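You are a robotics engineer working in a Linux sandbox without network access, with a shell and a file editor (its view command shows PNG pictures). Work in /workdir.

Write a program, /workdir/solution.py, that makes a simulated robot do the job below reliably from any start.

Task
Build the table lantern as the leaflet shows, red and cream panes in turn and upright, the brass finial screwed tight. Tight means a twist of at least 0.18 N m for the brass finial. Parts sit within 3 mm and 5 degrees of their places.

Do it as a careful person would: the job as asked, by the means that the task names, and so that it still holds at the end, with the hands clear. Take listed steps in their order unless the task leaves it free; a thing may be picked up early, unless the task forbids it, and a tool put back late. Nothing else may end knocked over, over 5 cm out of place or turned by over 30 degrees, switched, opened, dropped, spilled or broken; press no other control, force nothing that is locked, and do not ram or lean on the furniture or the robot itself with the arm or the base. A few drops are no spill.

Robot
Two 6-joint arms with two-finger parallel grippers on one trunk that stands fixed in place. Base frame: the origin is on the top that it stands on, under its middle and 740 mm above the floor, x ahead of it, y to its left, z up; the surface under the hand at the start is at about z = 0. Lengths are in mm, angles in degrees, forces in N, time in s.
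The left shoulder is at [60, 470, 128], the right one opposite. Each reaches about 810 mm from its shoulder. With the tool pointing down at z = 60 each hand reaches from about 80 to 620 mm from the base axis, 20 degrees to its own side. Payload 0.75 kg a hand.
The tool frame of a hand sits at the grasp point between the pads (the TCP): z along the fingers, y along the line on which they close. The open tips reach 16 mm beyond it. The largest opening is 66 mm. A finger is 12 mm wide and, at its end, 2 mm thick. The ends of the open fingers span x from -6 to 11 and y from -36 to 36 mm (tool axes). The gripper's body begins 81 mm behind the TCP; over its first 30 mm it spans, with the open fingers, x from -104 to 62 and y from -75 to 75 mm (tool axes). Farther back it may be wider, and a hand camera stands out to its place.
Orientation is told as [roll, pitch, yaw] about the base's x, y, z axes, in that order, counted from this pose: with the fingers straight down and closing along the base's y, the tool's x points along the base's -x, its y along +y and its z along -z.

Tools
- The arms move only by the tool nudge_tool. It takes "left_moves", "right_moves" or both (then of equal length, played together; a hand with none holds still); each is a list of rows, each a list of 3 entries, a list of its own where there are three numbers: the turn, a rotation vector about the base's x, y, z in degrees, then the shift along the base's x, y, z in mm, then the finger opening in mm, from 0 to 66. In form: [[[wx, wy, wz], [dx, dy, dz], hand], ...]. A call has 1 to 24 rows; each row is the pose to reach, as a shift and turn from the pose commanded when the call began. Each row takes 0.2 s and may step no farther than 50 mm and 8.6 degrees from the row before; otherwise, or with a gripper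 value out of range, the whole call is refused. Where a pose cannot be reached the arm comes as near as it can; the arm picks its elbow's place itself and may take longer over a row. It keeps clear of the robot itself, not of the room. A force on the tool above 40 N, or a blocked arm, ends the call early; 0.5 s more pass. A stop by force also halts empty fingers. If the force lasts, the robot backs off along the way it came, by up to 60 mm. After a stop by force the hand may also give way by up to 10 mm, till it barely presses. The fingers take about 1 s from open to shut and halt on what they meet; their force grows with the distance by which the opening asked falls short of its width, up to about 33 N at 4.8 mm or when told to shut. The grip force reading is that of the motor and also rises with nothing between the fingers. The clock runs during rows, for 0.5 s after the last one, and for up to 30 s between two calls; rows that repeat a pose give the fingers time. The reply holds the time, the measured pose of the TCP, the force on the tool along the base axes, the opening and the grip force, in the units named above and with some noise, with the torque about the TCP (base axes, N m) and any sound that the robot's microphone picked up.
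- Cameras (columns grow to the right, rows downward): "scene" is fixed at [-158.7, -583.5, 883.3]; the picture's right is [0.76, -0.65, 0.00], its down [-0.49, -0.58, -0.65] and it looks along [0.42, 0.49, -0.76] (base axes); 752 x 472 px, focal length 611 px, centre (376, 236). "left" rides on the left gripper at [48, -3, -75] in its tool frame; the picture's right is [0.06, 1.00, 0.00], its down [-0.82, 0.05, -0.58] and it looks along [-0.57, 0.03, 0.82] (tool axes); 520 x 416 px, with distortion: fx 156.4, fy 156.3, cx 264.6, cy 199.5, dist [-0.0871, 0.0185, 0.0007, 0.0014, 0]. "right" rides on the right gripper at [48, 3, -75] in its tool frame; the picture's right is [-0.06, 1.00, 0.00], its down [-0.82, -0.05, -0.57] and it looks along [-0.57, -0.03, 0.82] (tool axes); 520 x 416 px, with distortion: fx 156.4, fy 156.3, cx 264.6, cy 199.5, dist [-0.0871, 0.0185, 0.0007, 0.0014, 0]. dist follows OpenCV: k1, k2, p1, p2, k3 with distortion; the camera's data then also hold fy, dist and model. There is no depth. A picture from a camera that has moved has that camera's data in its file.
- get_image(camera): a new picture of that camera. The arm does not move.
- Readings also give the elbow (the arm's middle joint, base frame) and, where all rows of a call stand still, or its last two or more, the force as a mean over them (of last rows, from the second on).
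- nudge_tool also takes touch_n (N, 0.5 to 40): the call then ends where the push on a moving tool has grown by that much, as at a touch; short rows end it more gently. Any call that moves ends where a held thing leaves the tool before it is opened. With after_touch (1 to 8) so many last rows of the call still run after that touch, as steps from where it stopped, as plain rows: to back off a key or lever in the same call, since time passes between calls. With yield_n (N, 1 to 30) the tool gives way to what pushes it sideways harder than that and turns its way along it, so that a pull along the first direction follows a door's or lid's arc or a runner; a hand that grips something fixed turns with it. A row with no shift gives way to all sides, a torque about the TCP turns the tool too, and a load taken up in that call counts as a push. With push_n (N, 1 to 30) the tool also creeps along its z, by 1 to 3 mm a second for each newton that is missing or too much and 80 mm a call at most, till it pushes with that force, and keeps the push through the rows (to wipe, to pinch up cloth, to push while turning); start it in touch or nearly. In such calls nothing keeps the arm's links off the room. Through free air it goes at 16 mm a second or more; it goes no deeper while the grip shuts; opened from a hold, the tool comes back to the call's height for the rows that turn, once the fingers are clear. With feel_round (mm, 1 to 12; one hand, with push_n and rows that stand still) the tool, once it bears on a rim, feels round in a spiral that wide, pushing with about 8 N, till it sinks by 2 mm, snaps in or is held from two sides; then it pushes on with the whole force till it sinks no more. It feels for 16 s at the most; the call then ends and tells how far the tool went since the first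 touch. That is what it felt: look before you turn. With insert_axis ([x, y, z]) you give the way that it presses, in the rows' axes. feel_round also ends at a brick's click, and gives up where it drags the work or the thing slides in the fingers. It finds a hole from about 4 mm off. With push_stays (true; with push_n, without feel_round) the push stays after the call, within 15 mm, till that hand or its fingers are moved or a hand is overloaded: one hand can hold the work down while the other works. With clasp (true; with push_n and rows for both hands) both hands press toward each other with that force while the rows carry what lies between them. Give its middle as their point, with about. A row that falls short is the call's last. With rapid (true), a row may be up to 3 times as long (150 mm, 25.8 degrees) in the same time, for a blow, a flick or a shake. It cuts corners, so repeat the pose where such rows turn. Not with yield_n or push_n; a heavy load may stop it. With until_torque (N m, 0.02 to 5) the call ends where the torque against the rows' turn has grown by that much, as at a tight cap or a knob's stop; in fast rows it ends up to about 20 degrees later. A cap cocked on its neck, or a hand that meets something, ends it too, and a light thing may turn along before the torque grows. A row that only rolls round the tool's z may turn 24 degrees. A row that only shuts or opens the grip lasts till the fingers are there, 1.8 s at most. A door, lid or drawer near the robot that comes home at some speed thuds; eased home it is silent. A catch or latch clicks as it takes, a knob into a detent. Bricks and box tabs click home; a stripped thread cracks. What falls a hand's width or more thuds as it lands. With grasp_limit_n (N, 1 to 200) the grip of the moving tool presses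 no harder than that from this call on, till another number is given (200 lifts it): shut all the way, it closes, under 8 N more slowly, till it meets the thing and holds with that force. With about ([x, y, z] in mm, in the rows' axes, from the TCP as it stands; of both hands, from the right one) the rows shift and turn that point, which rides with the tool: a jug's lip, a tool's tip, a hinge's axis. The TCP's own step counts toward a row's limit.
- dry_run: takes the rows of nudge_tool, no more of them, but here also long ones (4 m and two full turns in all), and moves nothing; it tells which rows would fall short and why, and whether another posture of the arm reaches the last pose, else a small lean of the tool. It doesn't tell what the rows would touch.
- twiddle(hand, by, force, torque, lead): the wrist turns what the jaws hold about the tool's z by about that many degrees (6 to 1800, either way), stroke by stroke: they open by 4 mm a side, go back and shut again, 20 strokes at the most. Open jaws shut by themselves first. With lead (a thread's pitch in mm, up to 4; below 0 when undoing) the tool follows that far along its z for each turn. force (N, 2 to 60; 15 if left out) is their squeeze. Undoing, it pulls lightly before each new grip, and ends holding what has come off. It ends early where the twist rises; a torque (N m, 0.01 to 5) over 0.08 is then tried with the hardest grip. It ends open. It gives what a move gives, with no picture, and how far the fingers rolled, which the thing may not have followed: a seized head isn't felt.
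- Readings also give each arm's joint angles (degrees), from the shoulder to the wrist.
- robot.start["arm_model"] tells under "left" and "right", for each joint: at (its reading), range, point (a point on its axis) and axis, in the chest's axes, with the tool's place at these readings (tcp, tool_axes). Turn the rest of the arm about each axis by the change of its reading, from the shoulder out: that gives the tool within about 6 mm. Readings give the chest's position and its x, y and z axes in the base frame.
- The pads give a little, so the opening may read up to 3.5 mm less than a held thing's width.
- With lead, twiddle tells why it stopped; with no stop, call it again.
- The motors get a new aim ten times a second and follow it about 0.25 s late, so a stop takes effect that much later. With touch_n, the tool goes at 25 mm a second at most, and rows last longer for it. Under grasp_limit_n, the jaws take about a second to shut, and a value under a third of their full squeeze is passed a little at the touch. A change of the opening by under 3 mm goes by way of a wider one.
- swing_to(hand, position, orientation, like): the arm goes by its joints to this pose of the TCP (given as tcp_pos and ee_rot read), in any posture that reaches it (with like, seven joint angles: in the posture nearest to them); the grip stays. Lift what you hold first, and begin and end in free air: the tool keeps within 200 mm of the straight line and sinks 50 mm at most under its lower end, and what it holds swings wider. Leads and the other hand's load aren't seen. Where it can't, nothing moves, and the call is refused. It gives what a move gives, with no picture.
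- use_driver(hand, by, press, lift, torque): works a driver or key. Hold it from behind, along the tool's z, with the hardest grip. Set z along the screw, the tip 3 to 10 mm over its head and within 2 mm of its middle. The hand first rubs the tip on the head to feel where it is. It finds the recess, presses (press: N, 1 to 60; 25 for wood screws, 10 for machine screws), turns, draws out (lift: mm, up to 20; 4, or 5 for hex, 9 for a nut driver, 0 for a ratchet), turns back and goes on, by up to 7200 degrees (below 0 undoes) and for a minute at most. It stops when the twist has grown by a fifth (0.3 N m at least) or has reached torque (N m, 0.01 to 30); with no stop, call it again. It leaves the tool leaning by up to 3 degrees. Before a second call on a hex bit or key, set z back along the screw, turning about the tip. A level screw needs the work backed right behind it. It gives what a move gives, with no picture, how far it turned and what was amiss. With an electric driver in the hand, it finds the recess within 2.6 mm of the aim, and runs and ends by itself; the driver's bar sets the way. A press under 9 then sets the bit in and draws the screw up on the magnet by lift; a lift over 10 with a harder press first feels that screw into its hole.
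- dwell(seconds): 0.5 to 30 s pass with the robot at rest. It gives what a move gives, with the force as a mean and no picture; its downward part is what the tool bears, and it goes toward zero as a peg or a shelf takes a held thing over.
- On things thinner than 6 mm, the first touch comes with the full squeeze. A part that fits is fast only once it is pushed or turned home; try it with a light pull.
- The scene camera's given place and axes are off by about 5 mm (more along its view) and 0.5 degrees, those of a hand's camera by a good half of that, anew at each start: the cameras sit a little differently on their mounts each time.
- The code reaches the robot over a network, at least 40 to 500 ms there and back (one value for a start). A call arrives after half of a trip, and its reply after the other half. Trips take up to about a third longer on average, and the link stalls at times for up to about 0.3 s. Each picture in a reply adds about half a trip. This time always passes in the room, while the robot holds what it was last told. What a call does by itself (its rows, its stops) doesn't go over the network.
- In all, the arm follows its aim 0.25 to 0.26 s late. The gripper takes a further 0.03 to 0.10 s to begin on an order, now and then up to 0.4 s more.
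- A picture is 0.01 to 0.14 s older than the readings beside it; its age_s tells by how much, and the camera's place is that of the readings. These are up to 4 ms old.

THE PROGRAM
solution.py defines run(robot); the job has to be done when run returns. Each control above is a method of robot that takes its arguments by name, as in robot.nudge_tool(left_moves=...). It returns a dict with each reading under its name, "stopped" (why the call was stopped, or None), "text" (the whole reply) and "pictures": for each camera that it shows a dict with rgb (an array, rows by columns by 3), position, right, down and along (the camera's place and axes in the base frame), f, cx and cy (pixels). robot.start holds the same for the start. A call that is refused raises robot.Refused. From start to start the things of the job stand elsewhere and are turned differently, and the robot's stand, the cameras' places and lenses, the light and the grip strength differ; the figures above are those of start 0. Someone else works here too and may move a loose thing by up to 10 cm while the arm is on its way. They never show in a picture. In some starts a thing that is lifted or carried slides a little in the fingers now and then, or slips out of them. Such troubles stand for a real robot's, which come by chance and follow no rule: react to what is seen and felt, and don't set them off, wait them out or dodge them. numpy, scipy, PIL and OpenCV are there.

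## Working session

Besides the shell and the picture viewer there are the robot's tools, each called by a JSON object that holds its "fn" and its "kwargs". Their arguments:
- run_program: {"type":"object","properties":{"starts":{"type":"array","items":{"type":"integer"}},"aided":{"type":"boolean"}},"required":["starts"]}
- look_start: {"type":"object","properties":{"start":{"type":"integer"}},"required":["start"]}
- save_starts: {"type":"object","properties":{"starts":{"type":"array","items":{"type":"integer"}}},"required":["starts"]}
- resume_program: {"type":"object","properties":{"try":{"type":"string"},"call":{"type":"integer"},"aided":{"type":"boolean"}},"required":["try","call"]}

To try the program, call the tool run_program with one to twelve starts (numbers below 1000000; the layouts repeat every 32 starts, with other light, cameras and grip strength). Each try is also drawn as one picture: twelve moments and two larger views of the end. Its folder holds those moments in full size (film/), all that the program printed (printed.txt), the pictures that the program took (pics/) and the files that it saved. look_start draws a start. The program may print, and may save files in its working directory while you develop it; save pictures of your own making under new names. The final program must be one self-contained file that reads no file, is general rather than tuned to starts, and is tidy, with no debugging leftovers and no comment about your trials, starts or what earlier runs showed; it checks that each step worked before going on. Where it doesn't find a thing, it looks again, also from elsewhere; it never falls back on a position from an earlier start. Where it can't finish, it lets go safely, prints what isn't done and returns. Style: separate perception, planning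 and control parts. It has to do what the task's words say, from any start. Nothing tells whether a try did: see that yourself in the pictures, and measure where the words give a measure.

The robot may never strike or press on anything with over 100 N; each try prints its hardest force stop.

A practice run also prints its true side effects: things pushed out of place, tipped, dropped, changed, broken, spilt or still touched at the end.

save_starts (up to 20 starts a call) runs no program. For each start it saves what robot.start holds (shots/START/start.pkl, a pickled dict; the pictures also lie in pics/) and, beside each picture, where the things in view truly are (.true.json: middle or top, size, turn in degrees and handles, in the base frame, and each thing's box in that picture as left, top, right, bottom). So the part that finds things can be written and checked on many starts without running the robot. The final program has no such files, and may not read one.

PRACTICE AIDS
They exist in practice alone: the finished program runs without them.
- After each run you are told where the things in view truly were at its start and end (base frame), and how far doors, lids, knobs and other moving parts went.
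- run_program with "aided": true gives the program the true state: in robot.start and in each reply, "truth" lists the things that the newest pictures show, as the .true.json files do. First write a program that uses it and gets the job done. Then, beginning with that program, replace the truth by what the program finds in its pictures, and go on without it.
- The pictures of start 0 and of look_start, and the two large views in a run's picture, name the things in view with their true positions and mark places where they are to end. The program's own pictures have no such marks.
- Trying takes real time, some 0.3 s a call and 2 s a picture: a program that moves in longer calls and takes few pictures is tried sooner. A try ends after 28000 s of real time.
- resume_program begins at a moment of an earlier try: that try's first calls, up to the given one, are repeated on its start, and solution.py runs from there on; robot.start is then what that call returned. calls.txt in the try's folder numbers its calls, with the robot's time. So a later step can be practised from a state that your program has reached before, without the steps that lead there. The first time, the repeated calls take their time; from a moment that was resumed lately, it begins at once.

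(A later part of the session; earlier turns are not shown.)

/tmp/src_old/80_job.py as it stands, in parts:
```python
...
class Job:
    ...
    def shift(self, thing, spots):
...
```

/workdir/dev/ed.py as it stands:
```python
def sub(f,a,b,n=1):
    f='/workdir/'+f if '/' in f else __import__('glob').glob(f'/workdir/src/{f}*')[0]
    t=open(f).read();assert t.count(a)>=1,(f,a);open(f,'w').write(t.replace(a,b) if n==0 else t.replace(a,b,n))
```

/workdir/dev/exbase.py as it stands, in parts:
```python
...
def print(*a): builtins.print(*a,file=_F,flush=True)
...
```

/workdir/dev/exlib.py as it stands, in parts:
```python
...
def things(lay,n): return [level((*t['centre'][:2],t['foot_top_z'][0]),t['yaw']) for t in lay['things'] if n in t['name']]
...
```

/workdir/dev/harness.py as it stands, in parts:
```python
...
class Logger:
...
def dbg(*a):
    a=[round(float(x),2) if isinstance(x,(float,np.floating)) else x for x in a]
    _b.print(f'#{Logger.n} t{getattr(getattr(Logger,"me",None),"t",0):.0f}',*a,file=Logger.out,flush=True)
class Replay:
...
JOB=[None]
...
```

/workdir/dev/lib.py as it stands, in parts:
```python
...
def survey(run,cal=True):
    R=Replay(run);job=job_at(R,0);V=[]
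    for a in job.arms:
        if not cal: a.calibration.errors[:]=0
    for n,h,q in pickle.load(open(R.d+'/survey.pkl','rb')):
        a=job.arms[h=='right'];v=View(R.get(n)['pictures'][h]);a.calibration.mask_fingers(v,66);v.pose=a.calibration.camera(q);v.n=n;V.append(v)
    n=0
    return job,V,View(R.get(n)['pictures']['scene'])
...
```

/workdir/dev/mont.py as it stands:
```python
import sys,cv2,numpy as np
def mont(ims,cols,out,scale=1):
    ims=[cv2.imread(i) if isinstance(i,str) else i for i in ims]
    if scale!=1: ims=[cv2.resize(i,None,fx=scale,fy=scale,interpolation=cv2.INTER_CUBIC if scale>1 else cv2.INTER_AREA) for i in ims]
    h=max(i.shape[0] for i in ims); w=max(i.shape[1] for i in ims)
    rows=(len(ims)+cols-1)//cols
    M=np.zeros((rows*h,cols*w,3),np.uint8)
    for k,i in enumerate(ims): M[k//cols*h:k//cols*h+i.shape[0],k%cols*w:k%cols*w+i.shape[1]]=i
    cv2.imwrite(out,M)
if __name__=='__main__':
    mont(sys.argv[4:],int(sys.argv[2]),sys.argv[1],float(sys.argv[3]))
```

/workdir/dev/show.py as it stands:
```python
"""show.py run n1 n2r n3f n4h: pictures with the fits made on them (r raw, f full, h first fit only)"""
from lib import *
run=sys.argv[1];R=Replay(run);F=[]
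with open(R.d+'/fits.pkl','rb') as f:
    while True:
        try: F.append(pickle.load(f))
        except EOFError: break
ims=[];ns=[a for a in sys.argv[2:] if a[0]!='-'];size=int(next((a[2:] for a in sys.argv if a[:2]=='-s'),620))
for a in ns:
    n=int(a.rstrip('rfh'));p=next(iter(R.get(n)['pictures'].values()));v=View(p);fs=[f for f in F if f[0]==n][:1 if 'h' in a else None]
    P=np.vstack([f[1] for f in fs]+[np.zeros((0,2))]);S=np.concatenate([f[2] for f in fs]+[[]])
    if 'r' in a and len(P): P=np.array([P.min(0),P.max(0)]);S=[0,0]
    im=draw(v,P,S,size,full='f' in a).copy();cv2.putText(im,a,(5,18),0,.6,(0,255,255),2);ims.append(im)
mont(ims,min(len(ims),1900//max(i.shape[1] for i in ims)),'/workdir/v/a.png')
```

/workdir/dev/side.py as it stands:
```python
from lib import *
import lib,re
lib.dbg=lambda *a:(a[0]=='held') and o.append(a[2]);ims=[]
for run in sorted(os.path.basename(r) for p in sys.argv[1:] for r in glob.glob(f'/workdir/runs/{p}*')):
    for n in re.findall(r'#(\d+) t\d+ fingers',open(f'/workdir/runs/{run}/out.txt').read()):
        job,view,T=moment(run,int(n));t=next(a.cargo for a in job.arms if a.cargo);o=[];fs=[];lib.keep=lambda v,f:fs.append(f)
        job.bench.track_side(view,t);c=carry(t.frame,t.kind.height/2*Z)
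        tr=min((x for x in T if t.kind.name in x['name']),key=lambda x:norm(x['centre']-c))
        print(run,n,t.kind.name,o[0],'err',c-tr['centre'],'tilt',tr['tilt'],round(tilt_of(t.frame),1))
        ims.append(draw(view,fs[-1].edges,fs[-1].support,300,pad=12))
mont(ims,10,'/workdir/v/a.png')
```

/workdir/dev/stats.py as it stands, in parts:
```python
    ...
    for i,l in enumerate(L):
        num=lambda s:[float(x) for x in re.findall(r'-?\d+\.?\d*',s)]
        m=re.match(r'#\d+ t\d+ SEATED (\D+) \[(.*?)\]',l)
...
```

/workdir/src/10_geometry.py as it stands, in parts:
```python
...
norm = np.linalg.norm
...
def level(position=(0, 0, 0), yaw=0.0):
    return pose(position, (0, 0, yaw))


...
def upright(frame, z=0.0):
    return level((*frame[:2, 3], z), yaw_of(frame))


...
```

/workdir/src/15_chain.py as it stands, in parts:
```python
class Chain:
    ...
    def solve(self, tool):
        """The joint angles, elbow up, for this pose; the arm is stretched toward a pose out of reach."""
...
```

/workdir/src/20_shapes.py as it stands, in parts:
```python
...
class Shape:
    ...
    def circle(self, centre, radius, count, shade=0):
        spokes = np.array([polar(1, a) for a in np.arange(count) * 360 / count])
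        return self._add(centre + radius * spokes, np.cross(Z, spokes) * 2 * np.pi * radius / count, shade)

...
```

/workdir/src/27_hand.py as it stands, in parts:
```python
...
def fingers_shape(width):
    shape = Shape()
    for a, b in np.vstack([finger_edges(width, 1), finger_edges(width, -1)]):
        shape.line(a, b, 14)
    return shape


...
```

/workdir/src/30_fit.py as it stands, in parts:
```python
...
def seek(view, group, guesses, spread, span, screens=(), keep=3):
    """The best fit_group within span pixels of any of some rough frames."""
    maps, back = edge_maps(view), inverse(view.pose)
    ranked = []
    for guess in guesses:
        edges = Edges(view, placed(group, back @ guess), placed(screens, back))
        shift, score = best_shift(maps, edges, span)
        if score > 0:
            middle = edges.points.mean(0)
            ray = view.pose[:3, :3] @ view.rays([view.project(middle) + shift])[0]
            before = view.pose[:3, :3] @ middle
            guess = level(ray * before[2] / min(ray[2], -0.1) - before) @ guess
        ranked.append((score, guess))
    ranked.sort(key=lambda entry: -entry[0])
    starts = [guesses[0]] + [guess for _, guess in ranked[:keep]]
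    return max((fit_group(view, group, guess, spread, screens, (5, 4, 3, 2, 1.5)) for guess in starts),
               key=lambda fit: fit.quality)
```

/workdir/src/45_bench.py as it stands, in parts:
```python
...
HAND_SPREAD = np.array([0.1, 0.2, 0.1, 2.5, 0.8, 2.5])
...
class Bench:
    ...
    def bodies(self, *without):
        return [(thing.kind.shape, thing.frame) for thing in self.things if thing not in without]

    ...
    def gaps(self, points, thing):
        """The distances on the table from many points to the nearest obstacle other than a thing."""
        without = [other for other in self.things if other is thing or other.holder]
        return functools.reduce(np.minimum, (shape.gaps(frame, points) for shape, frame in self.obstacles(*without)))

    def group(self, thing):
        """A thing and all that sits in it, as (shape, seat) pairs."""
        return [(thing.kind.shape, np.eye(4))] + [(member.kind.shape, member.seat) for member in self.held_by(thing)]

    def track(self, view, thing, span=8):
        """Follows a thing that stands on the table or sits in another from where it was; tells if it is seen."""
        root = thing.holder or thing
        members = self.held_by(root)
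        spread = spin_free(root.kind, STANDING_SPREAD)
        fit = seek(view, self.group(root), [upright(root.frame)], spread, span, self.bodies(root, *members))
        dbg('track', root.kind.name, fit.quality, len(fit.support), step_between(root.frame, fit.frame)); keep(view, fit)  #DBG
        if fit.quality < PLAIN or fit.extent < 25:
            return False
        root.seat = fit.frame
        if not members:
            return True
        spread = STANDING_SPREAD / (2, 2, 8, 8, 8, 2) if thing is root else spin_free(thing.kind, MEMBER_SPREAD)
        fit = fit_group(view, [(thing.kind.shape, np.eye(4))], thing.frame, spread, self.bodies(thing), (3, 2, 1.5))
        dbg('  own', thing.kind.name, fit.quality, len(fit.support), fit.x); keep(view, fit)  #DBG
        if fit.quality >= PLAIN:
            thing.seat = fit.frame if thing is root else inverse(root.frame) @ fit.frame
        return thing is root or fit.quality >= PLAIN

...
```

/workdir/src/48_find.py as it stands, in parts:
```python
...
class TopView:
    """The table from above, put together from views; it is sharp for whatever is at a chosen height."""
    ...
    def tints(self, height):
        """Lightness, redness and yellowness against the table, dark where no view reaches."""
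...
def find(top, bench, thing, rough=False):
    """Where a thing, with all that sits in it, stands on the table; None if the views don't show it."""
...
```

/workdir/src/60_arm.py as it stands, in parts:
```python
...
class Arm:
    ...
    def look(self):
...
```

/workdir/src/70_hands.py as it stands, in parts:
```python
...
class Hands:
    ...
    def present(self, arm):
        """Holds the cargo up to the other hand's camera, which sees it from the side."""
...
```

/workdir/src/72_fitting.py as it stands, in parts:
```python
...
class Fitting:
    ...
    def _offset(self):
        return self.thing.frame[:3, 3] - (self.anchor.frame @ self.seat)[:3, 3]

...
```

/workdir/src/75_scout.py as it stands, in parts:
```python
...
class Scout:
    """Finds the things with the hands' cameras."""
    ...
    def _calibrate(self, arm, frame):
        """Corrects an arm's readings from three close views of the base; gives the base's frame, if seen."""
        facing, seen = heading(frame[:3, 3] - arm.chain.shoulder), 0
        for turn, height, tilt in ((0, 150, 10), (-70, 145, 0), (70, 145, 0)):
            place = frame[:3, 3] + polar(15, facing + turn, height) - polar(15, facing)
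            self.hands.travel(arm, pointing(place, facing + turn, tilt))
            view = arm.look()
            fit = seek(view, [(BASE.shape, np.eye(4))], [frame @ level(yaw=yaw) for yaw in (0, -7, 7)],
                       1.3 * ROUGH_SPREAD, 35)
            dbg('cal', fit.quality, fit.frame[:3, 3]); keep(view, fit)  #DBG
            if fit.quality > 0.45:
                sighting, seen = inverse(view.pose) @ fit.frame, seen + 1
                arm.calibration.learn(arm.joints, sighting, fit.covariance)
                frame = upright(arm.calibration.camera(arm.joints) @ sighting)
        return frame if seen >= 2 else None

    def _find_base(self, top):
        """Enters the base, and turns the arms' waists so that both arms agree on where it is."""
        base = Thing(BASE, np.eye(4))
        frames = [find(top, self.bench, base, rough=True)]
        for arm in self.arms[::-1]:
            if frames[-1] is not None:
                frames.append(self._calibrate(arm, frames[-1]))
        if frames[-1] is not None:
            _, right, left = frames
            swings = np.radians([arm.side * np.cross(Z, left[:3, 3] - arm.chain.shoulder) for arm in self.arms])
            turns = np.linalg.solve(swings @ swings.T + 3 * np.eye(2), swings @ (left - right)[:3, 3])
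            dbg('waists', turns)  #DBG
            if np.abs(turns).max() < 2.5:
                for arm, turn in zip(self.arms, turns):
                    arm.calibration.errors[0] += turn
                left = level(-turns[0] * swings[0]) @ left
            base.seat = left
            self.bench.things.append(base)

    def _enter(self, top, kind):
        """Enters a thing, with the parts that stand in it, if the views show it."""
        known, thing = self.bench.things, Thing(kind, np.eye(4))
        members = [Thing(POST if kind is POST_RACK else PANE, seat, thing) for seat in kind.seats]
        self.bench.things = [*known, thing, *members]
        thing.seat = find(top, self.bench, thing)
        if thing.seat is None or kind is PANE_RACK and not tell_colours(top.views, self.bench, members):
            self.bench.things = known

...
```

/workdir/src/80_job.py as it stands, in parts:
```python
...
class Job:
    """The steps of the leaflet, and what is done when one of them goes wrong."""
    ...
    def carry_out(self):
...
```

View /workdir/v/a.png

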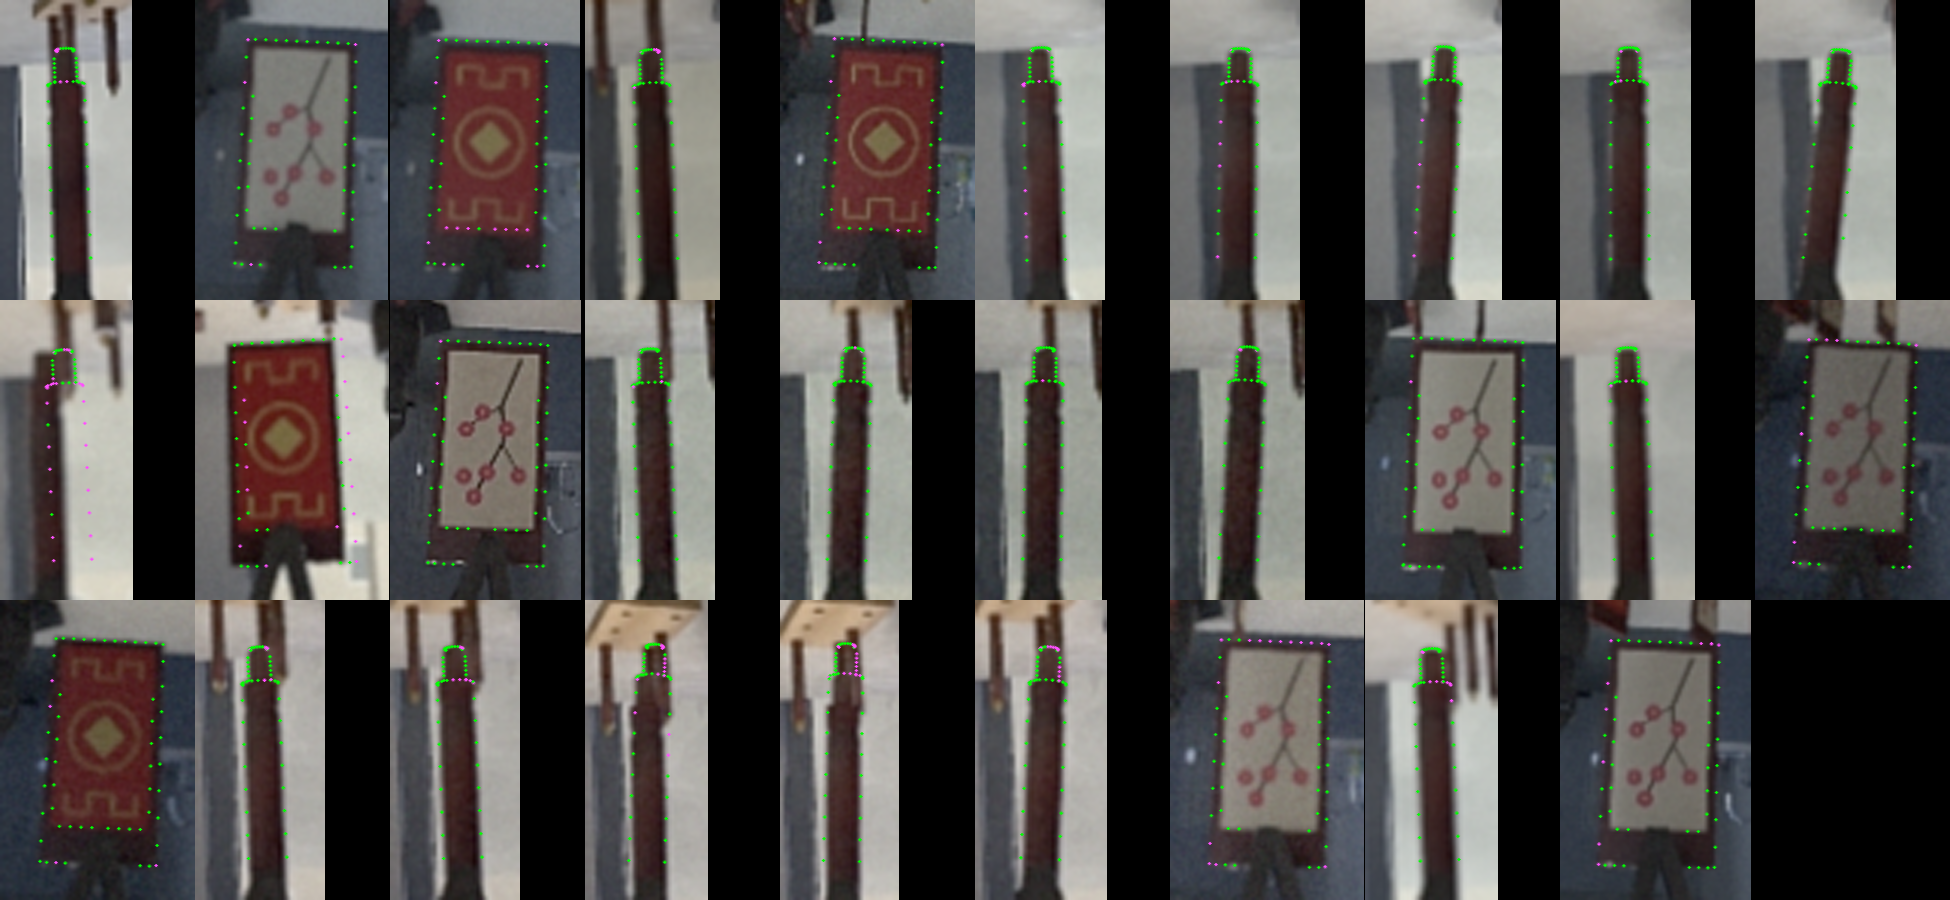

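```bash
cd /workdir/dev; cat > /tmp/e.py <<'EOF'
from ed import sub
sub('45_','''        fit = seek(view, [(fingers_shape(thing.holder.width), np.eye(4))], [tool], HAND_SPREAD, 0)''','''        guesses = [tool @ level((x, 0, z)) for x in sorted(range(-14, 15, 2), key=abs) for z in (0, -3, 3)]
        fit = seek(view, [(fingers_shape(thing.holder.width), np.eye(4))], guesses, HAND_SPREAD, 0)''')
sub('70_','240, 60 * arm.side, 255','240, 60 * arm.side, 275')
sub('70_','(0, 135 * other.side, 35)','(0, 115 * other.side, 0)')
sub('72_','''        self.thing.goal = self''','''        self.slack = 2.2  # How far from the height of its seat the part may seem to rest.
        self.thing.goal = self''')
sub('72_','''            if self._offset()[2] < 2.2:''','''            if self._offset()[2] < self.slack:''')
sub('72_','''                self.hands.present(self.arm)
''','''                self.hands.present(self.arm)
                self.slack = 4.0
''')
EOF
PYTHONPATH=. python /tmp/e.py; cd ..; python dev/side.py 019 | grep -E "pane|114"; awk '$1>="#86" && $1<="#99" || ($1>="#100" && $1<="#102" && length($1)==4)' runs/019_start111/out.txt | grep -v -E "settle|went" | cut -c1-170 | tail -14; grep -A1 "examine roof" runs/019_start117/out.txt | cut -c1-150;  python dev/show.py 019_start111 102f 196f -s700
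```

```text
019_start110 356 pane [0.68 0.68 0.67 0.62] err [ 5.64  1.73 -0.59] tilt 0 0.3
019_start110 405 pane [0.5  0.53 0.52 0.41] err [ 5.33  2.22 -2.69] tilt 0 0.6
019_start112 329 pane [0.62 0.62 0.62 0.62] err [ 0.64  3.14 -1.47] tilt 0 0.3
019_start114 168 post [0.33 0.27 0.29 0.25] err [ 0.85  1.68 -2.42] tilt 0 0.3
019_start114 324 pane [0.56 0.47 0.45 0.45] err [5.36 1.76 0.79] tilt 0 0.6
019_start114 405 pane [0.73 0.73 0.73 0.72] err [2.85 2.39 2.13] tilt 0 0.7
019_start115 426 pane [0.8  0.8  0.8  0.79] err [ 2.28  0.24 -1.57] tilt 1 0.7
019_start116 352 pane [0.69 0.69 0.69 0.69] err [-2.76  2.09 -1.29] tilt 0 0.1
019_start116 456 pane [0.62 0.62 0.62 0.62] err [-2.97  1.78  0.12] tilt 0 0.3
019_start118 463 pane [0.58 0.58 0.58 0.58] err [ 2.33  0.44 -0.98] tilt 0 0.4
019_start119 374 pane [0.68 0.68 0.61 0.68] err [-0.66  2.78 -0.95] tilt 1 0.9
#86 t188 stood [-0.41 -0.2   0.14  1.3  -0.2   0.69]
#90 t193 track base 0.8 271 [-0.05  0.08 -0.02 -0.44  0.14  0.58]
#90 t193 CHECKPOINT 1
#90 t193 ADD candle [337.61 224.96] [190.89  -0.04] left 0.88 0.0
#94 t206 track candle 0.63 73 [-0.03  0.04  0.    0.44 -0.99 -0.21]
#96 t209 track candle 0.51 79 [ 0.03  0.01 -0.   -0.15 -0.09 -0.36]
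#98 t213 GRASP candle [-0.06 -0.08 -0.08 -0.3  -0.48  0.77] width 34.2
#100 t215 held candle [0.6  0.6  0.6  0.57 0.57] 58 [ 0.   -0.01  0.   -0.   -0.    0.03]
#102 t220 held candle [0.58 0.6  0.6  0.58 0.54] 58 [ 0.01  0.02 -0.    0.    0.   -0.08]
#102 t220 track base 0.21 227 [-0.07 -0.06 -1.01  2.97  4.   -0.25]
#102 t220 TROUBLE the base is not where it was
#48 t104   examine roof [-170.  333.] [0.1  0.17 0.22] 1 [-196.3   334.33] 30.02
#48 t104   spot 0.2 0.08
#48 t104   examine roof [-170.   39.] [0.09 0.07 0.3 ] 2 [-194.03   46.24] 31.58
#48 t104   spot 0.2 0.2
#48 t104   examine roof [-170. -300.] [0.15 0.2  0.3 ] 2 [-204.86 -282.11] 31.16
#48 t104   spot 0.18 0.22
#48 t104   examine roof [649. -48.] [0.19 0.3  0.27] 1 [634.88 -75.96] 25.82
#48 t104   spot 0.18 0.15
#48 t104   examine roof [-170. -192.] [0.08 0.27 0.07] 2 [-205.69 -174.13] 29.76
#48 t104   spot 0.17 0.18
--
#75 t176   examine roof [-164. -129.] [0.03 0.02 0.  ] 3 [-158.46 -125.47] 0.73
#75 t176   spot 0.16 0.03
#75 t176   examine roof [-170.   -3.] [0.12 0.02 0.  ] 1 [-175.52   32.65] 2.41
#75 t176   spot 0.14 0.06
#75 t176   examine roof [649. -36.] [0.23 0.26 0.23] 1 [617.   -27.06] 48.9
#75 t176   spot 0.1 0.13
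--
#103 t234   examine roof [649. -51.] [0.24 0.29 0.3 ] 2 [638.13  -8.16] -7.24
#103 t234   spot 0.16 0.27
#103 t234   examine roof [616. 195.] [0.22 0.24 0.24] 1 [652.74 210.46] 41.44
#103 t234   spot 0.16 0.12
#103 t234   examine roof [649. 123.] [0.23 0.27 0.26] 1 [665.19 143.05] 52.73
#103 t234   spot 0.11 0.13
```

View /workdir/v/a.png

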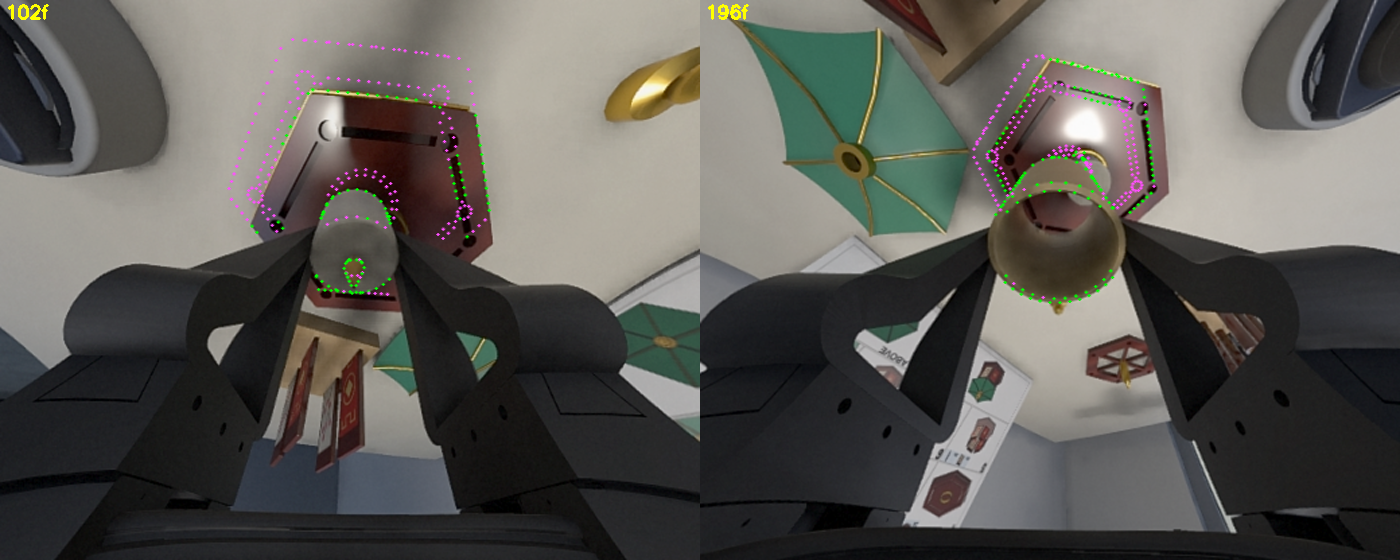

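```bash
cd /workdir; cat > dev/t.py <<'EOF'
from lib import *
import re
for d in sorted(glob.glob('runs/019*')+glob.glob('runs/016*')):
    t=open(d+'/out.txt').read();num=lambda s:[float(x) for x in re.findall(r'-?\d+\.?\d*',s)]
    j=[norm(num(m)[3:5]) for m in re.findall(r'track base .*\[(.*)\]',t)]
    E={'left':[],'right':[]}
    for l in t.split('\n'):
        if ' ADD ' in l: h='left' if ' left ' in l else 'right'
        if 'TRUE' in l and ' LEFT ' in p: E[h].append(np.subtract(num(l.split('mine')[1])[:3],num(l.split('TRUE')[1])[:3]))
        p=l
    print(d[5:],re.findall(r'waists (.*)',t),'cal',re.findall(r'cal \S+ (.*)',t)[-1],'jump',round(max(j,default=0),1),*[np.mean(v,0).round(1) for v in E.values() if v])
EOF
python dev/t.py; sed -n 1,40p dev/tfind.py; grep -n "def survey" -A4 dev/lib.py; python dev/show.py 019_start114 168f 324f -s700
```

```text
016_start101 ['[ 1.17 -0.61]'] cal [310.78  23.15   0.11] jump 6.6 [-2.6  0.  -0. ] [-3.2 -1.6  0.1]
016_start102 ['[-0.66 -1.07]'] cal [298.23  18.93  -0.18] jump 2.0 [0.1 1.1 0.3] [0.5 1.7 0.2]
016_start103 ['[-0.61  0.28]'] cal [250.07  65.67   0.02] jump 1.7 [ 2.  -0.5 -0.2] [ 0.9 -0.3  0.2]
016_start104 ['[-0.58 -0.56]'] cal [261.72 169.1    0.04] jump 3.0 [10.7 -0.1 -0.3] [11.1  1.1 -0.3]
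016_start105 ['[-0.42 -0.2 ]'] cal [254.5   68.6   -0.21] jump 1.9 [ 2.8 -0.6  0.7] [2.4 0.  0.1]
016_start106 ['[0.26 0.19]'] cal [256.62  70.04  -0.13] jump 4.6 [ 1.  -0.5  1. ] [1.1 0.7 0.4]
016_start107 ['[-0.17 -0.01]'] cal [257.51  69.43  -0.07] jump 1.4 [5.1 1.2 0.1] [4.  1.5 0.5]
016_start108 ['[-0.56  0.56]'] cal [301.98 117.04  -0.09] jump 3.6 [ 0.6 -1.2  0.7] [-0.9  1.   0.1]
016_start109 ['[-1.06 -0.74]'] cal [250.79  64.69  -0.04] jump 1.4 [ 3.2 -1.6  0.3] [ 4.3 -1.3 -0.3]
016_start27 ['[1.09 0.08]'] cal [311.02 177.6    0.33] jump 1.6 [0.5 3.1 0. ] [1.6 3.3 0.1]
019_start110 ['[ 0.42 -0.34]'] cal [312.1  122.68   0.35] jump 1.8 [5.9 2.7 0.3] [6.9 1.8 0.2]
019_start111 ['[-0.56  2.76]'] cal [209.3   73.59  -0.39] jump 22.0 [5.4 4.  0.4]
019_start112 ['[0.22 0.34]'] cal [258.5   72.51   0.05] jump 3.2 [3.7 2.5 0.5] [3.2 2.5 0.2]
019_start113 ['[-1.61  0.07]'] cal [190.84  15.1   -0.07] jump 1.6 [-1.3 -0.7  0. ] [-0.9 -0.7 -0.1]
019_start114 ['[-0.1  -1.25]'] cal [256.49 170.65  -0.02] jump 1.8 [1.5 1.  0.3] [1.5 1.1 0. ]
019_start115 ['[-1.59  0.85]'] cal [246.63  61.7    0.05] jump 3.5 [ 5.3 -2.6 -0.4] [ 4.  -0.7  0.3]
019_start116 ['[ 1.36 -0.51]'] cal [310.97  28.43  -0.12] jump 2.2 [-3.5  4.   0.4] [-2.8  2.1  0.6]
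019_start117 ['[-0.55 -1.04]'] cal [251.49  63.97   0.04] jump 0
019_start118 ['[-0.22 -1.07]'] cal [254.98  69.36   0.06] jump 2.0 [ 2.5 -0.5 -0.3] [ 2.8 -0.7  0.4]
019_start119 ['[ 0.57 -0.98]'] cal [305.26 125.39   0.02] jump 2.5 [-1.5  2.6  0.1] [-0.3  1.6 -0.1]
from lib import *
import lib
V_='-v' in sys.argv
def d(*a):
    if V_: print(*[round(float(x),2) if isinstance(x,(float,np.floating)) else x for x in a])
    elif a[0]=='  spot': print(f'({a[1]:.2f} q{a[2]:.2f})'.replace('0.','.'),end='')
lib.dbg=d
for run in [a for a in sys.argv[1:] if a[0]!='-']:
    t0=time.time();job,V,sc=survey(run,False);b=Bench([a.chain.shoulder for a in job.arms]);print(run,end=' ');f=find(TopView(V),b,Thing(BASE,np.eye(4)),True);print(None if f is None else (f-job.bench.one(BASE).frame)[:2,3].round(),end=' ')
    job,V,sc=survey(run);top=TopView(V);b.things.append(job.bench.one(BASE));b.leaflet=top.leaflet();print('leaf',b.leaflet[:2],end=' ')
    for k in list(LOOKS)[1:]:
        t=Thing(k,np.eye(4));b.things+=[t]+[Thing(POST if k is POST_RACK else PANE,s,t) for s in k.seats]
        print('|',k.name[:2],end='');f=find(top,b,t);o=job.bench.one(k).frame
        if f is None: print('NONE',end='');t.seat=o
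        else: t.seat=f;print(round(norm((f-o)[:2,3])),'' if k.period==ROUND else round(wrap(yaw_of(f)-yaw_of(o),k.period)),end='')
    print(np.array([pane_redness(V,b,p) for p in b.all(PANE)],float),f'{time.time()-t0:.0f}s')
64:def survey(run,cal=True):
65-    R=Replay(run);job=job_at(R,0);V=[]
66-    for a in job.arms:
67-        if not cal: a.calibration.errors[:]=0
68-    for n,h,q in pickle.load(open(R.d+'/survey.pkl','rb')):
```

View /workdir/v/a.png

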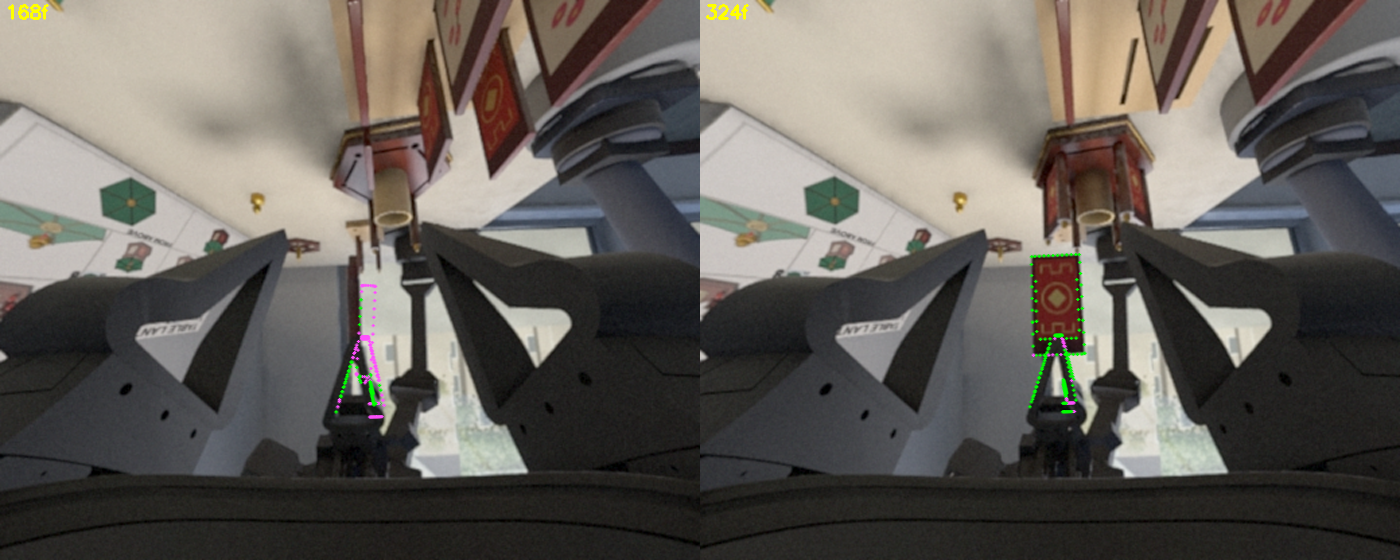

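```bash
cd /workdir/dev; cat > /tmp/e.py <<'EOF'
from ed import sub
sub('30_','        if score > 0:\n','        if shift.any():\n')
t=open('/workdir/src/75_scout.py').read()
a=t.index('        frames = [find(top, self.bench, base, rough=True)]');b=t.index('    def _enter')
t=t[:a]+'''        frame, frames = find(top, self.bench, base, rough=True), {}
        for arm in (self.arms[1], *self.arms):  # If the arms disagree much, the base may have been moved meanwhile.
            frame = frames[arm.hand] = None if frame is None else self._calibrate(arm, frame)
            if frame is None:
                return
            if len(frames) == 2 and norm((frames["left"] - frames["right"])[:3, 3]) < 12:
                break
        swings = np.radians([arm.side * np.cross(Z, frame[:3, 3] - arm.chain.shoulder) for arm in self.arms])
        turns = np.linalg.solve(swings @ swings.T + 3 * np.eye(2), swings @ (frames["left"] - frames["right"])[:3, 3])
        dbg('waists', turns)  #DBG
        for arm, turn in zip(self.arms, turns):
            arm.calibration.errors[0] += turn
        base.seat = level(-turns[0] * swings[0]) @ frames["left"]
        self.bench.things.append(base)

'''+t[b:]
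open('/workdir/src/75_scout.py','w').write(t)
sub('45_','def track(self, view, thing, span=8):','def track(self, view, thing):')
sub('45_','''        fit = seek(view, self.group(root), [upright(root.frame)], spread, span, self.bodies(root, *members))
''','''        near, far = (seek(view, self.group(root), [upright(root.frame)], spread, span, self.bodies(root, *members))
                     for span in (8, 24))
        fit = far if far.quality > near.quality + 0.08 else near
''')
sub('70_','''        view = arm.look()
        if not self.bench.track(view, thing) and not self.bench.track(view, thing.holder or thing, span=22):''','''        view = arm.look()
        if not self.bench.track(view, thing) and not (thing.holder and self.bench.track(view, thing.holder)):''')
EOF
PYTHONPATH=. python /tmp/e.py; cd ..; python dev/side.py 019 | grep -E "pane|114"; grep leaflet runs/019*/out.txt | cut -c1-70;  sed -n 50,64p dev/lib.py
```

```text
019_start110 356 pane [0.68 0.68 0.67 0.62] err [ 5.64  1.73 -0.59] tilt 0 0.3
019_start110 405 pane [0.5  0.54 0.52 0.41] err [ 5.32  2.22 -2.65] tilt 0 0.6
019_start112 329 pane [0.62 0.62 0.62 0.62] err [ 0.64  3.14 -1.47] tilt 0 0.3
019_start114 168 post [0.59 0.44 0.59 0.45] err [0.14 1.67 0.46] tilt 0 0.6
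019_start114 324 pane [0.87 0.87 0.87 0.87] err [ 0.1   1.75 -0.08] tilt 0 0.1
019_start114 405 pane [0.73 0.73 0.73 0.73] err [3.07 2.39 2.67] tilt 0 0.7
019_start115 426 pane [0.8  0.8  0.8  0.79] err [ 2.28  0.24 -1.57] tilt 1 0.7
019_start116 352 pane [0.69 0.69 0.69 0.69] err [-2.76  2.09 -1.29] tilt 0 0.1
019_start116 456 pane [0.62 0.62 0.62 0.62] err [-2.89  1.78  0.12] tilt 0 0.4
019_start118 463 pane [0.59 0.59 0.59 0.59] err [ 2.29  0.44 -0.96] tilt 0 0.4
019_start119 374 pane [0.68 0.68 0.68 0.61] err [-0.6   2.78 -0.94] tilt 1 0.9
runs/019_start110/out.txt:#48 t106 leaflet 0.37
runs/019_start111/out.txt:#48 t106 leaflet 0.41
runs/019_start111/out.txt:#73 t162 leaflet 0.41
runs/019_start112/out.txt:#48 t110 leaflet 0.43
runs/019_start113/out.txt:#49 t105 leaflet 0.51
runs/019_start114/out.txt:#47 t102 leaflet 0.44
runs/019_start115/out.txt:#48 t102 leaflet 0.44
runs/019_start116/out.txt:#49 t103 leaflet 0.4
runs/019_start117/out.txt:#48 t104 leaflet 0.47
runs/019_start117/out.txt:#75 t176 leaflet 0.43
runs/019_start117/out.txt:#103 t234 leaflet 0.47
runs/019_start118/out.txt:#48 t102 leaflet 0.44
runs/019_start119/out.txt:#49 t121 leaflet 0.32
        if name in(None,n):
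            v=View(R.get(i)['pictures'][h]);v.pose=P;v.clear=clear;v.tool=tool;v.name=n;v.n=i;out.append((v,W))
    return out
def crop(v,W,r,top,size=320,gamma=.7):
    P=v.project(carry(inverse(v.pose)@W,np.vstack([hexagon(r,top[0]),hexagon(r,top[1])])));c=(P.min(0)+P.max(0))/2;s=(P.max(0)-P.min(0)).max()+16
    k=size/s;return cv2.warpAffine((255*(v.rgb/255)**gamma).astype('u1')[...,::-1],np.array([[-k,0,size/2+k*c[0]],[0,-k,size/2+k*c[1]]]),(size,size),flags=cv2.INTER_CUBIC)
if os.path.exists('/workdir/v/a.png'): os.remove('/workdir/v/a.png')
def cr(R,n,x0,y0,x1,y1,h=520):
    p=next(iter(R.get(n)['pictures'].values()))['rgb'];im=(255*(p/255)**.7).astype('u1')[y0:y1,x0:x1,::-1];k=h/(y1-y0);return cv2.resize(im,None,fx=k,fy=k,interpolation=cv2.INTER_CUBIC)
def job_at(R,n=1e9):
    ks=sorted(int(f[2:-4]) for f in os.listdir(R.d) if f.startswith('ck'));k=max([k for k in ks if k<=n] or ks[:1]);return restore(f'{R.d}/ck{k}.pkl',None)[0]
def view_at(R,job,n):
    h,p=next(iter(R.get(n)['pictures'].items()));v=View(p);a=job.arms[h=='right']
    a._read(next(l[2] for l in R.L[n::-1] if 'left_width' in l[2]));return a._place(v)
def survey(run,cal=True):
```

```bash
cd /workdir; cat > dev/t.py <<'EOF'
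from lib import *
import lib
Logger.out=open('/dev/null','w');R=Replay('019_start117',49);j=Job(R);JOB[0]=j;tops=[]
en=Scout._enter
def e2(s,top,kind): tops.append(top);en(s,top,kind)
Scout._enter=e2
try: j.carry_out()
except Replay.End as e: print(e)
top=tops[0];print(j.bench.leaflet);T=top.tints(16)
free=j.bench.gaps(top.grid,None)>49
ims=[np.clip(255+T[...,0]*100,0,255),np.clip(-T[...,1]*4*255,0,255),free*255]
mont([cv2.cvtColor(cv2.resize(i.astype('u1').T[::-1,::-1],None,fx=1.4,fy=1.4),cv2.COLOR_GRAY2BGR) for i in ims],3,'/workdir/v/a.png')
EOF
python dev/t.py; grep -B1 "#48.*spot" runs/019_start111/out.txt | grep -v "^--" | paste - - | cut -c10-150
```

```text
(50, 'nudge_tool')
  examine roof [ 370. -123.] [0.73 0.71 0.67] 3 [ 365.02 -121.63] 30.91	#48 t106   spot 0.92 0.72
  examine crown frame [295. 345.] [0.67 0.68 0.74] 3 [296.45 347.9 ] 1.93	#48 t106   spot 0.65 0.71
  examine crown frame [ 196. -192.] [0.27 0.31 0.3 ] 1 [ 212.43 -190.8 ] 53.98	#48 t106   spot 0.47 0.15
  examine pane rack [ 193. -198.] [0.7  0.77 0.8 ] 3 [ 193.7  -197.62] 90.37	#48 t106   spot 0.69 0.79
  examine pane rack [115. 270.] [0.17 0.22 0.35] 1 [ 91.42 274.38] 100.77	#48 t106   spot 0.53 0.17
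  examine post rack [124. 270.] [0.57 0.71 0.68] 2 [123.45 270.46] 123.06	#48 t106   spot 0.74 0.64
  examine finial [322. 132.] [0.74 0.75 0.79] 3 [321.39 130.23] -0.0	#48 t106   spot 0.78 0.77
  examine shade [ 718. -180.] [0.11 0.31 0.17] 1 [ 692.35 -170.12] -0.0	#48 t106   spot 0.55 0.15
  examine shade [  34. -213.] [0.64 0.61 0.76] 1 [  50.22 -226.39] 0.0	#48 t106   spot 0.46 0.38
  examine candle [337. 225.] [0.53 0.69 0.65] 3 [337.61 224.96] 0.0	#48 t106   spot 0.7 0.67
  examine candle [-125.  144.] [0.07 0.   0.07] 3 [-122.69  145.23] -0.0	#48 t106   spot 0.52 0.07
  examine candle [-113. -360.] [0.24 0.17 0.28] 1 [-113.34 -362.15] -0.0	#48 t106   spot 0.47 0.12
  examine candle [-125.    0.] [0.15 0.12 0.17] 2 [-103.17    6.69] -0.0	#48 t106   spot 0.45 0.16
  examine candle [ 178. -195.] [0.34 0.29 0.32] 3 [ 174.54 -194.53] 0.0	#48 t106   spot 0.43 0.33Traceback (most recent call last):
  File "/workdir/dev/t.py", line 9, in <module>
    top=tops[0];print(j.bench.leaflet);T=top.tints(16)
        ~~~~^^^
IndexError: list index out of range
```

View /workdir/v/a.png

```text
The path /workdir/v/a.png does not exist. Please provide a valid path.
```

```bash
cd /workdir; sed -i "s|^en=Scout._enter|exec(open('src/75_scout.py').read().replace('< 12','< 99'),lib.__dict__);Scout=lib.Scout;j.scout=Scout(j.hands);en=Scout._enter|" dev/t.py; python dev/t.py
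```

```text
(50, 'get_image')
[ 403. -105.    0.]
```

View /workdir/v/a.png

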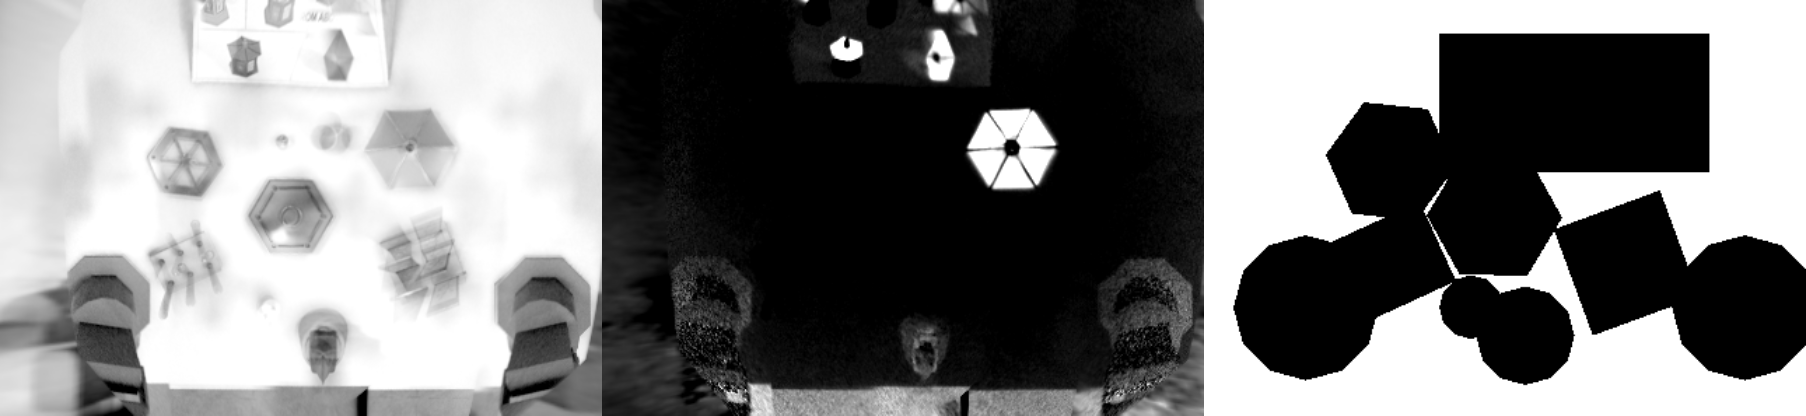

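```bash
cd /workdir; cat > dev/t.py <<'EOF'
from lib import *
import lib
lib.dbg=lambda *a:None;ims=[];D={}
for d in sorted(glob.glob('runs/019*')+glob.glob('runs/016*')):
    if '117' in d: continue
    job,V,sc=survey(d[5:]);top=TopView(V);T=top.tints(3);L=job.bench.leaflet;D[d]=T
    im=np.clip(150+np.dstack([T[...,0]*200-T[...,2]*400,T[...,0]*200,T[...,0]*200+T[...,1]*400]),0,255).astype('u1')
    cv2.circle(im,(int((L[0]+170)/3),int((L[1]+600)/3)),4,(0,0,255),-1)
    im=np.ascontiguousarray(im.transpose(1,0,2)[::-1,::-1][:125,40:400]);cv2.putText(im,d[-3:],(5,15),0,.5,(0,255,255),1);ims.append(im)
    print(d[-3:],L[:2],end='; ')
mont(ims,5,'/workdir/v/a.png')
EOF
python dev/t.py
```

```text
101 [601.  45.]; 102 [601.  21.]; 103 [553.  84.]; 104 [556. 174.]; 105 [520.  90.]; 106 [559.  -3.]; 107 [544. 123.]; 108 [592. 102.]; 109 [559.  66.]; t27 [598. 201.]; 110 [607. 234.]; 111 [496. 123.]; 112 [553.  90.]; 113 [493.  33.]; 114 [553. 204.]; 115 [565.  90.]; 116 [589.  72.]; 118 [559.  66.]; 119 [592. 180.]; 
```

View /workdir/v/a.png

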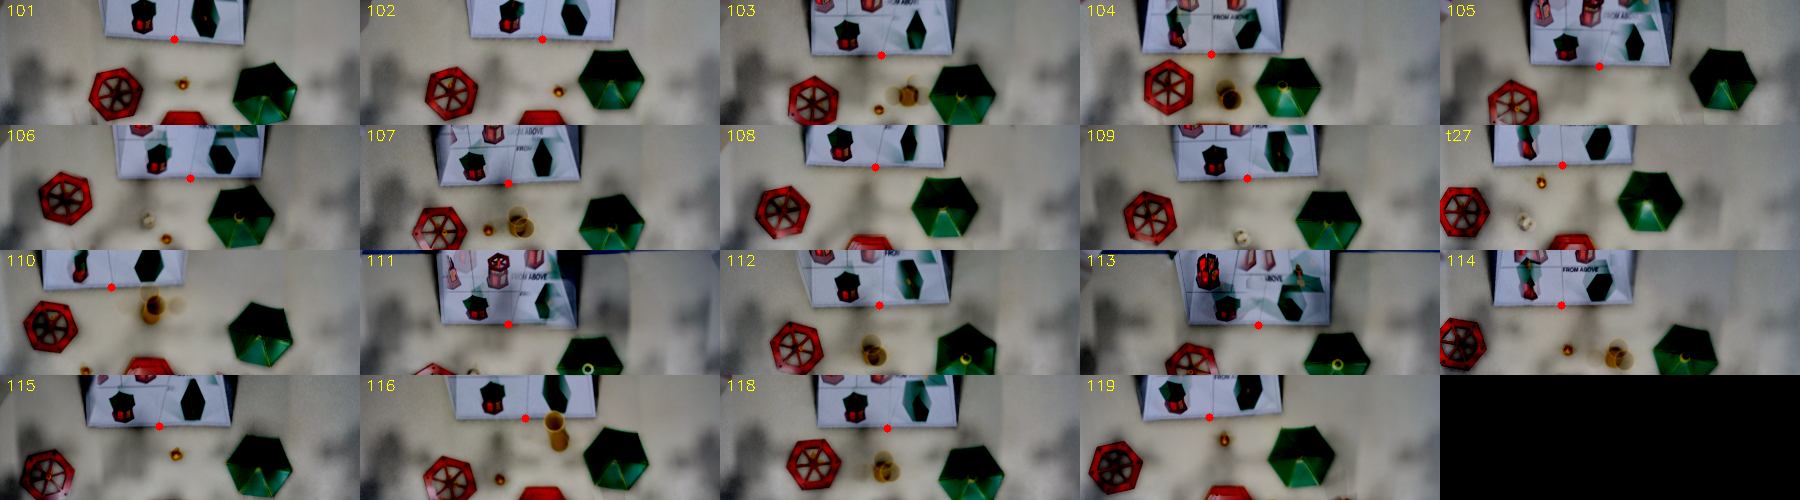

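```bash
cd /workdir; cat > dev/t.py <<'EOF'
from lib import *
import lib
lib.dbg=lambda *a:None;ims=[];D={}
import shutil;shutil.copy(glob.glob('runs/019_start118/ck4*.pkl')[0],'runs/019_start117/ck48.pkl')
for d in sorted(glob.glob('runs/019*')+glob.glob('runs/016*')):
    job,V,sc=survey(d[5:],'117' not in d);top=TopView(V);T=top.tints(3);L=job.bench.leaflet
    paper=np.clip(-T[...,2]/0.08,0,1)*(np.abs(T[...,0])<0.5)
    k=np.repeat([[-1.],[1.]],8,0).T/8
    edge=cv2.blur(cv2.filter2D(paper,-1,k),(1,140))*(top.grid[...,0]>300)
    b=top.grid[np.unravel_index(edge.argmax(),edge.shape)];print(d[-3:],b[:2]-L[:2],round(float(edge.max()),2),round(float(edge[np.abs(top.grid[...,0]-b[0])>40].max()),2),end='; ')
EOF
python dev/t.py
```

```text
101 [-3.  0.] 0.47 0.06; 102 [3. 3.] 0.73 0.12; 103 [3. 0.] 0.54 0.13; 104 [6. 0.] 0.57 0.14; 105 [6. 0.] 0.6 0.13; 106 [3. 0.] 0.71 0.14; 107 [0. 0.] 0.5 0.11; 108 [3. 3.] 0.59 0.11; 109 [0. 3.] 0.55 0.14; t27 [3. 0.] 0.62 0.09; 110 [ 0. -3.] 0.55 0.16; 111 [ 3. 12.] 0.54 0.21; 112 [0. 0.] 0.5 0.09; 113 [3. 0.] 0.54 0.18; 114 [ 3. -6.] 0.65 0.15; 115 [3. 0.] 0.6 0.14; 116 [3. 0.] 0.53 0.11; 117 [15. 33.] 0.25 0.14; 118 [6. 3.] 0.63 0.11; 119 [ 0. -6.] 0.57 0.11; 
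```

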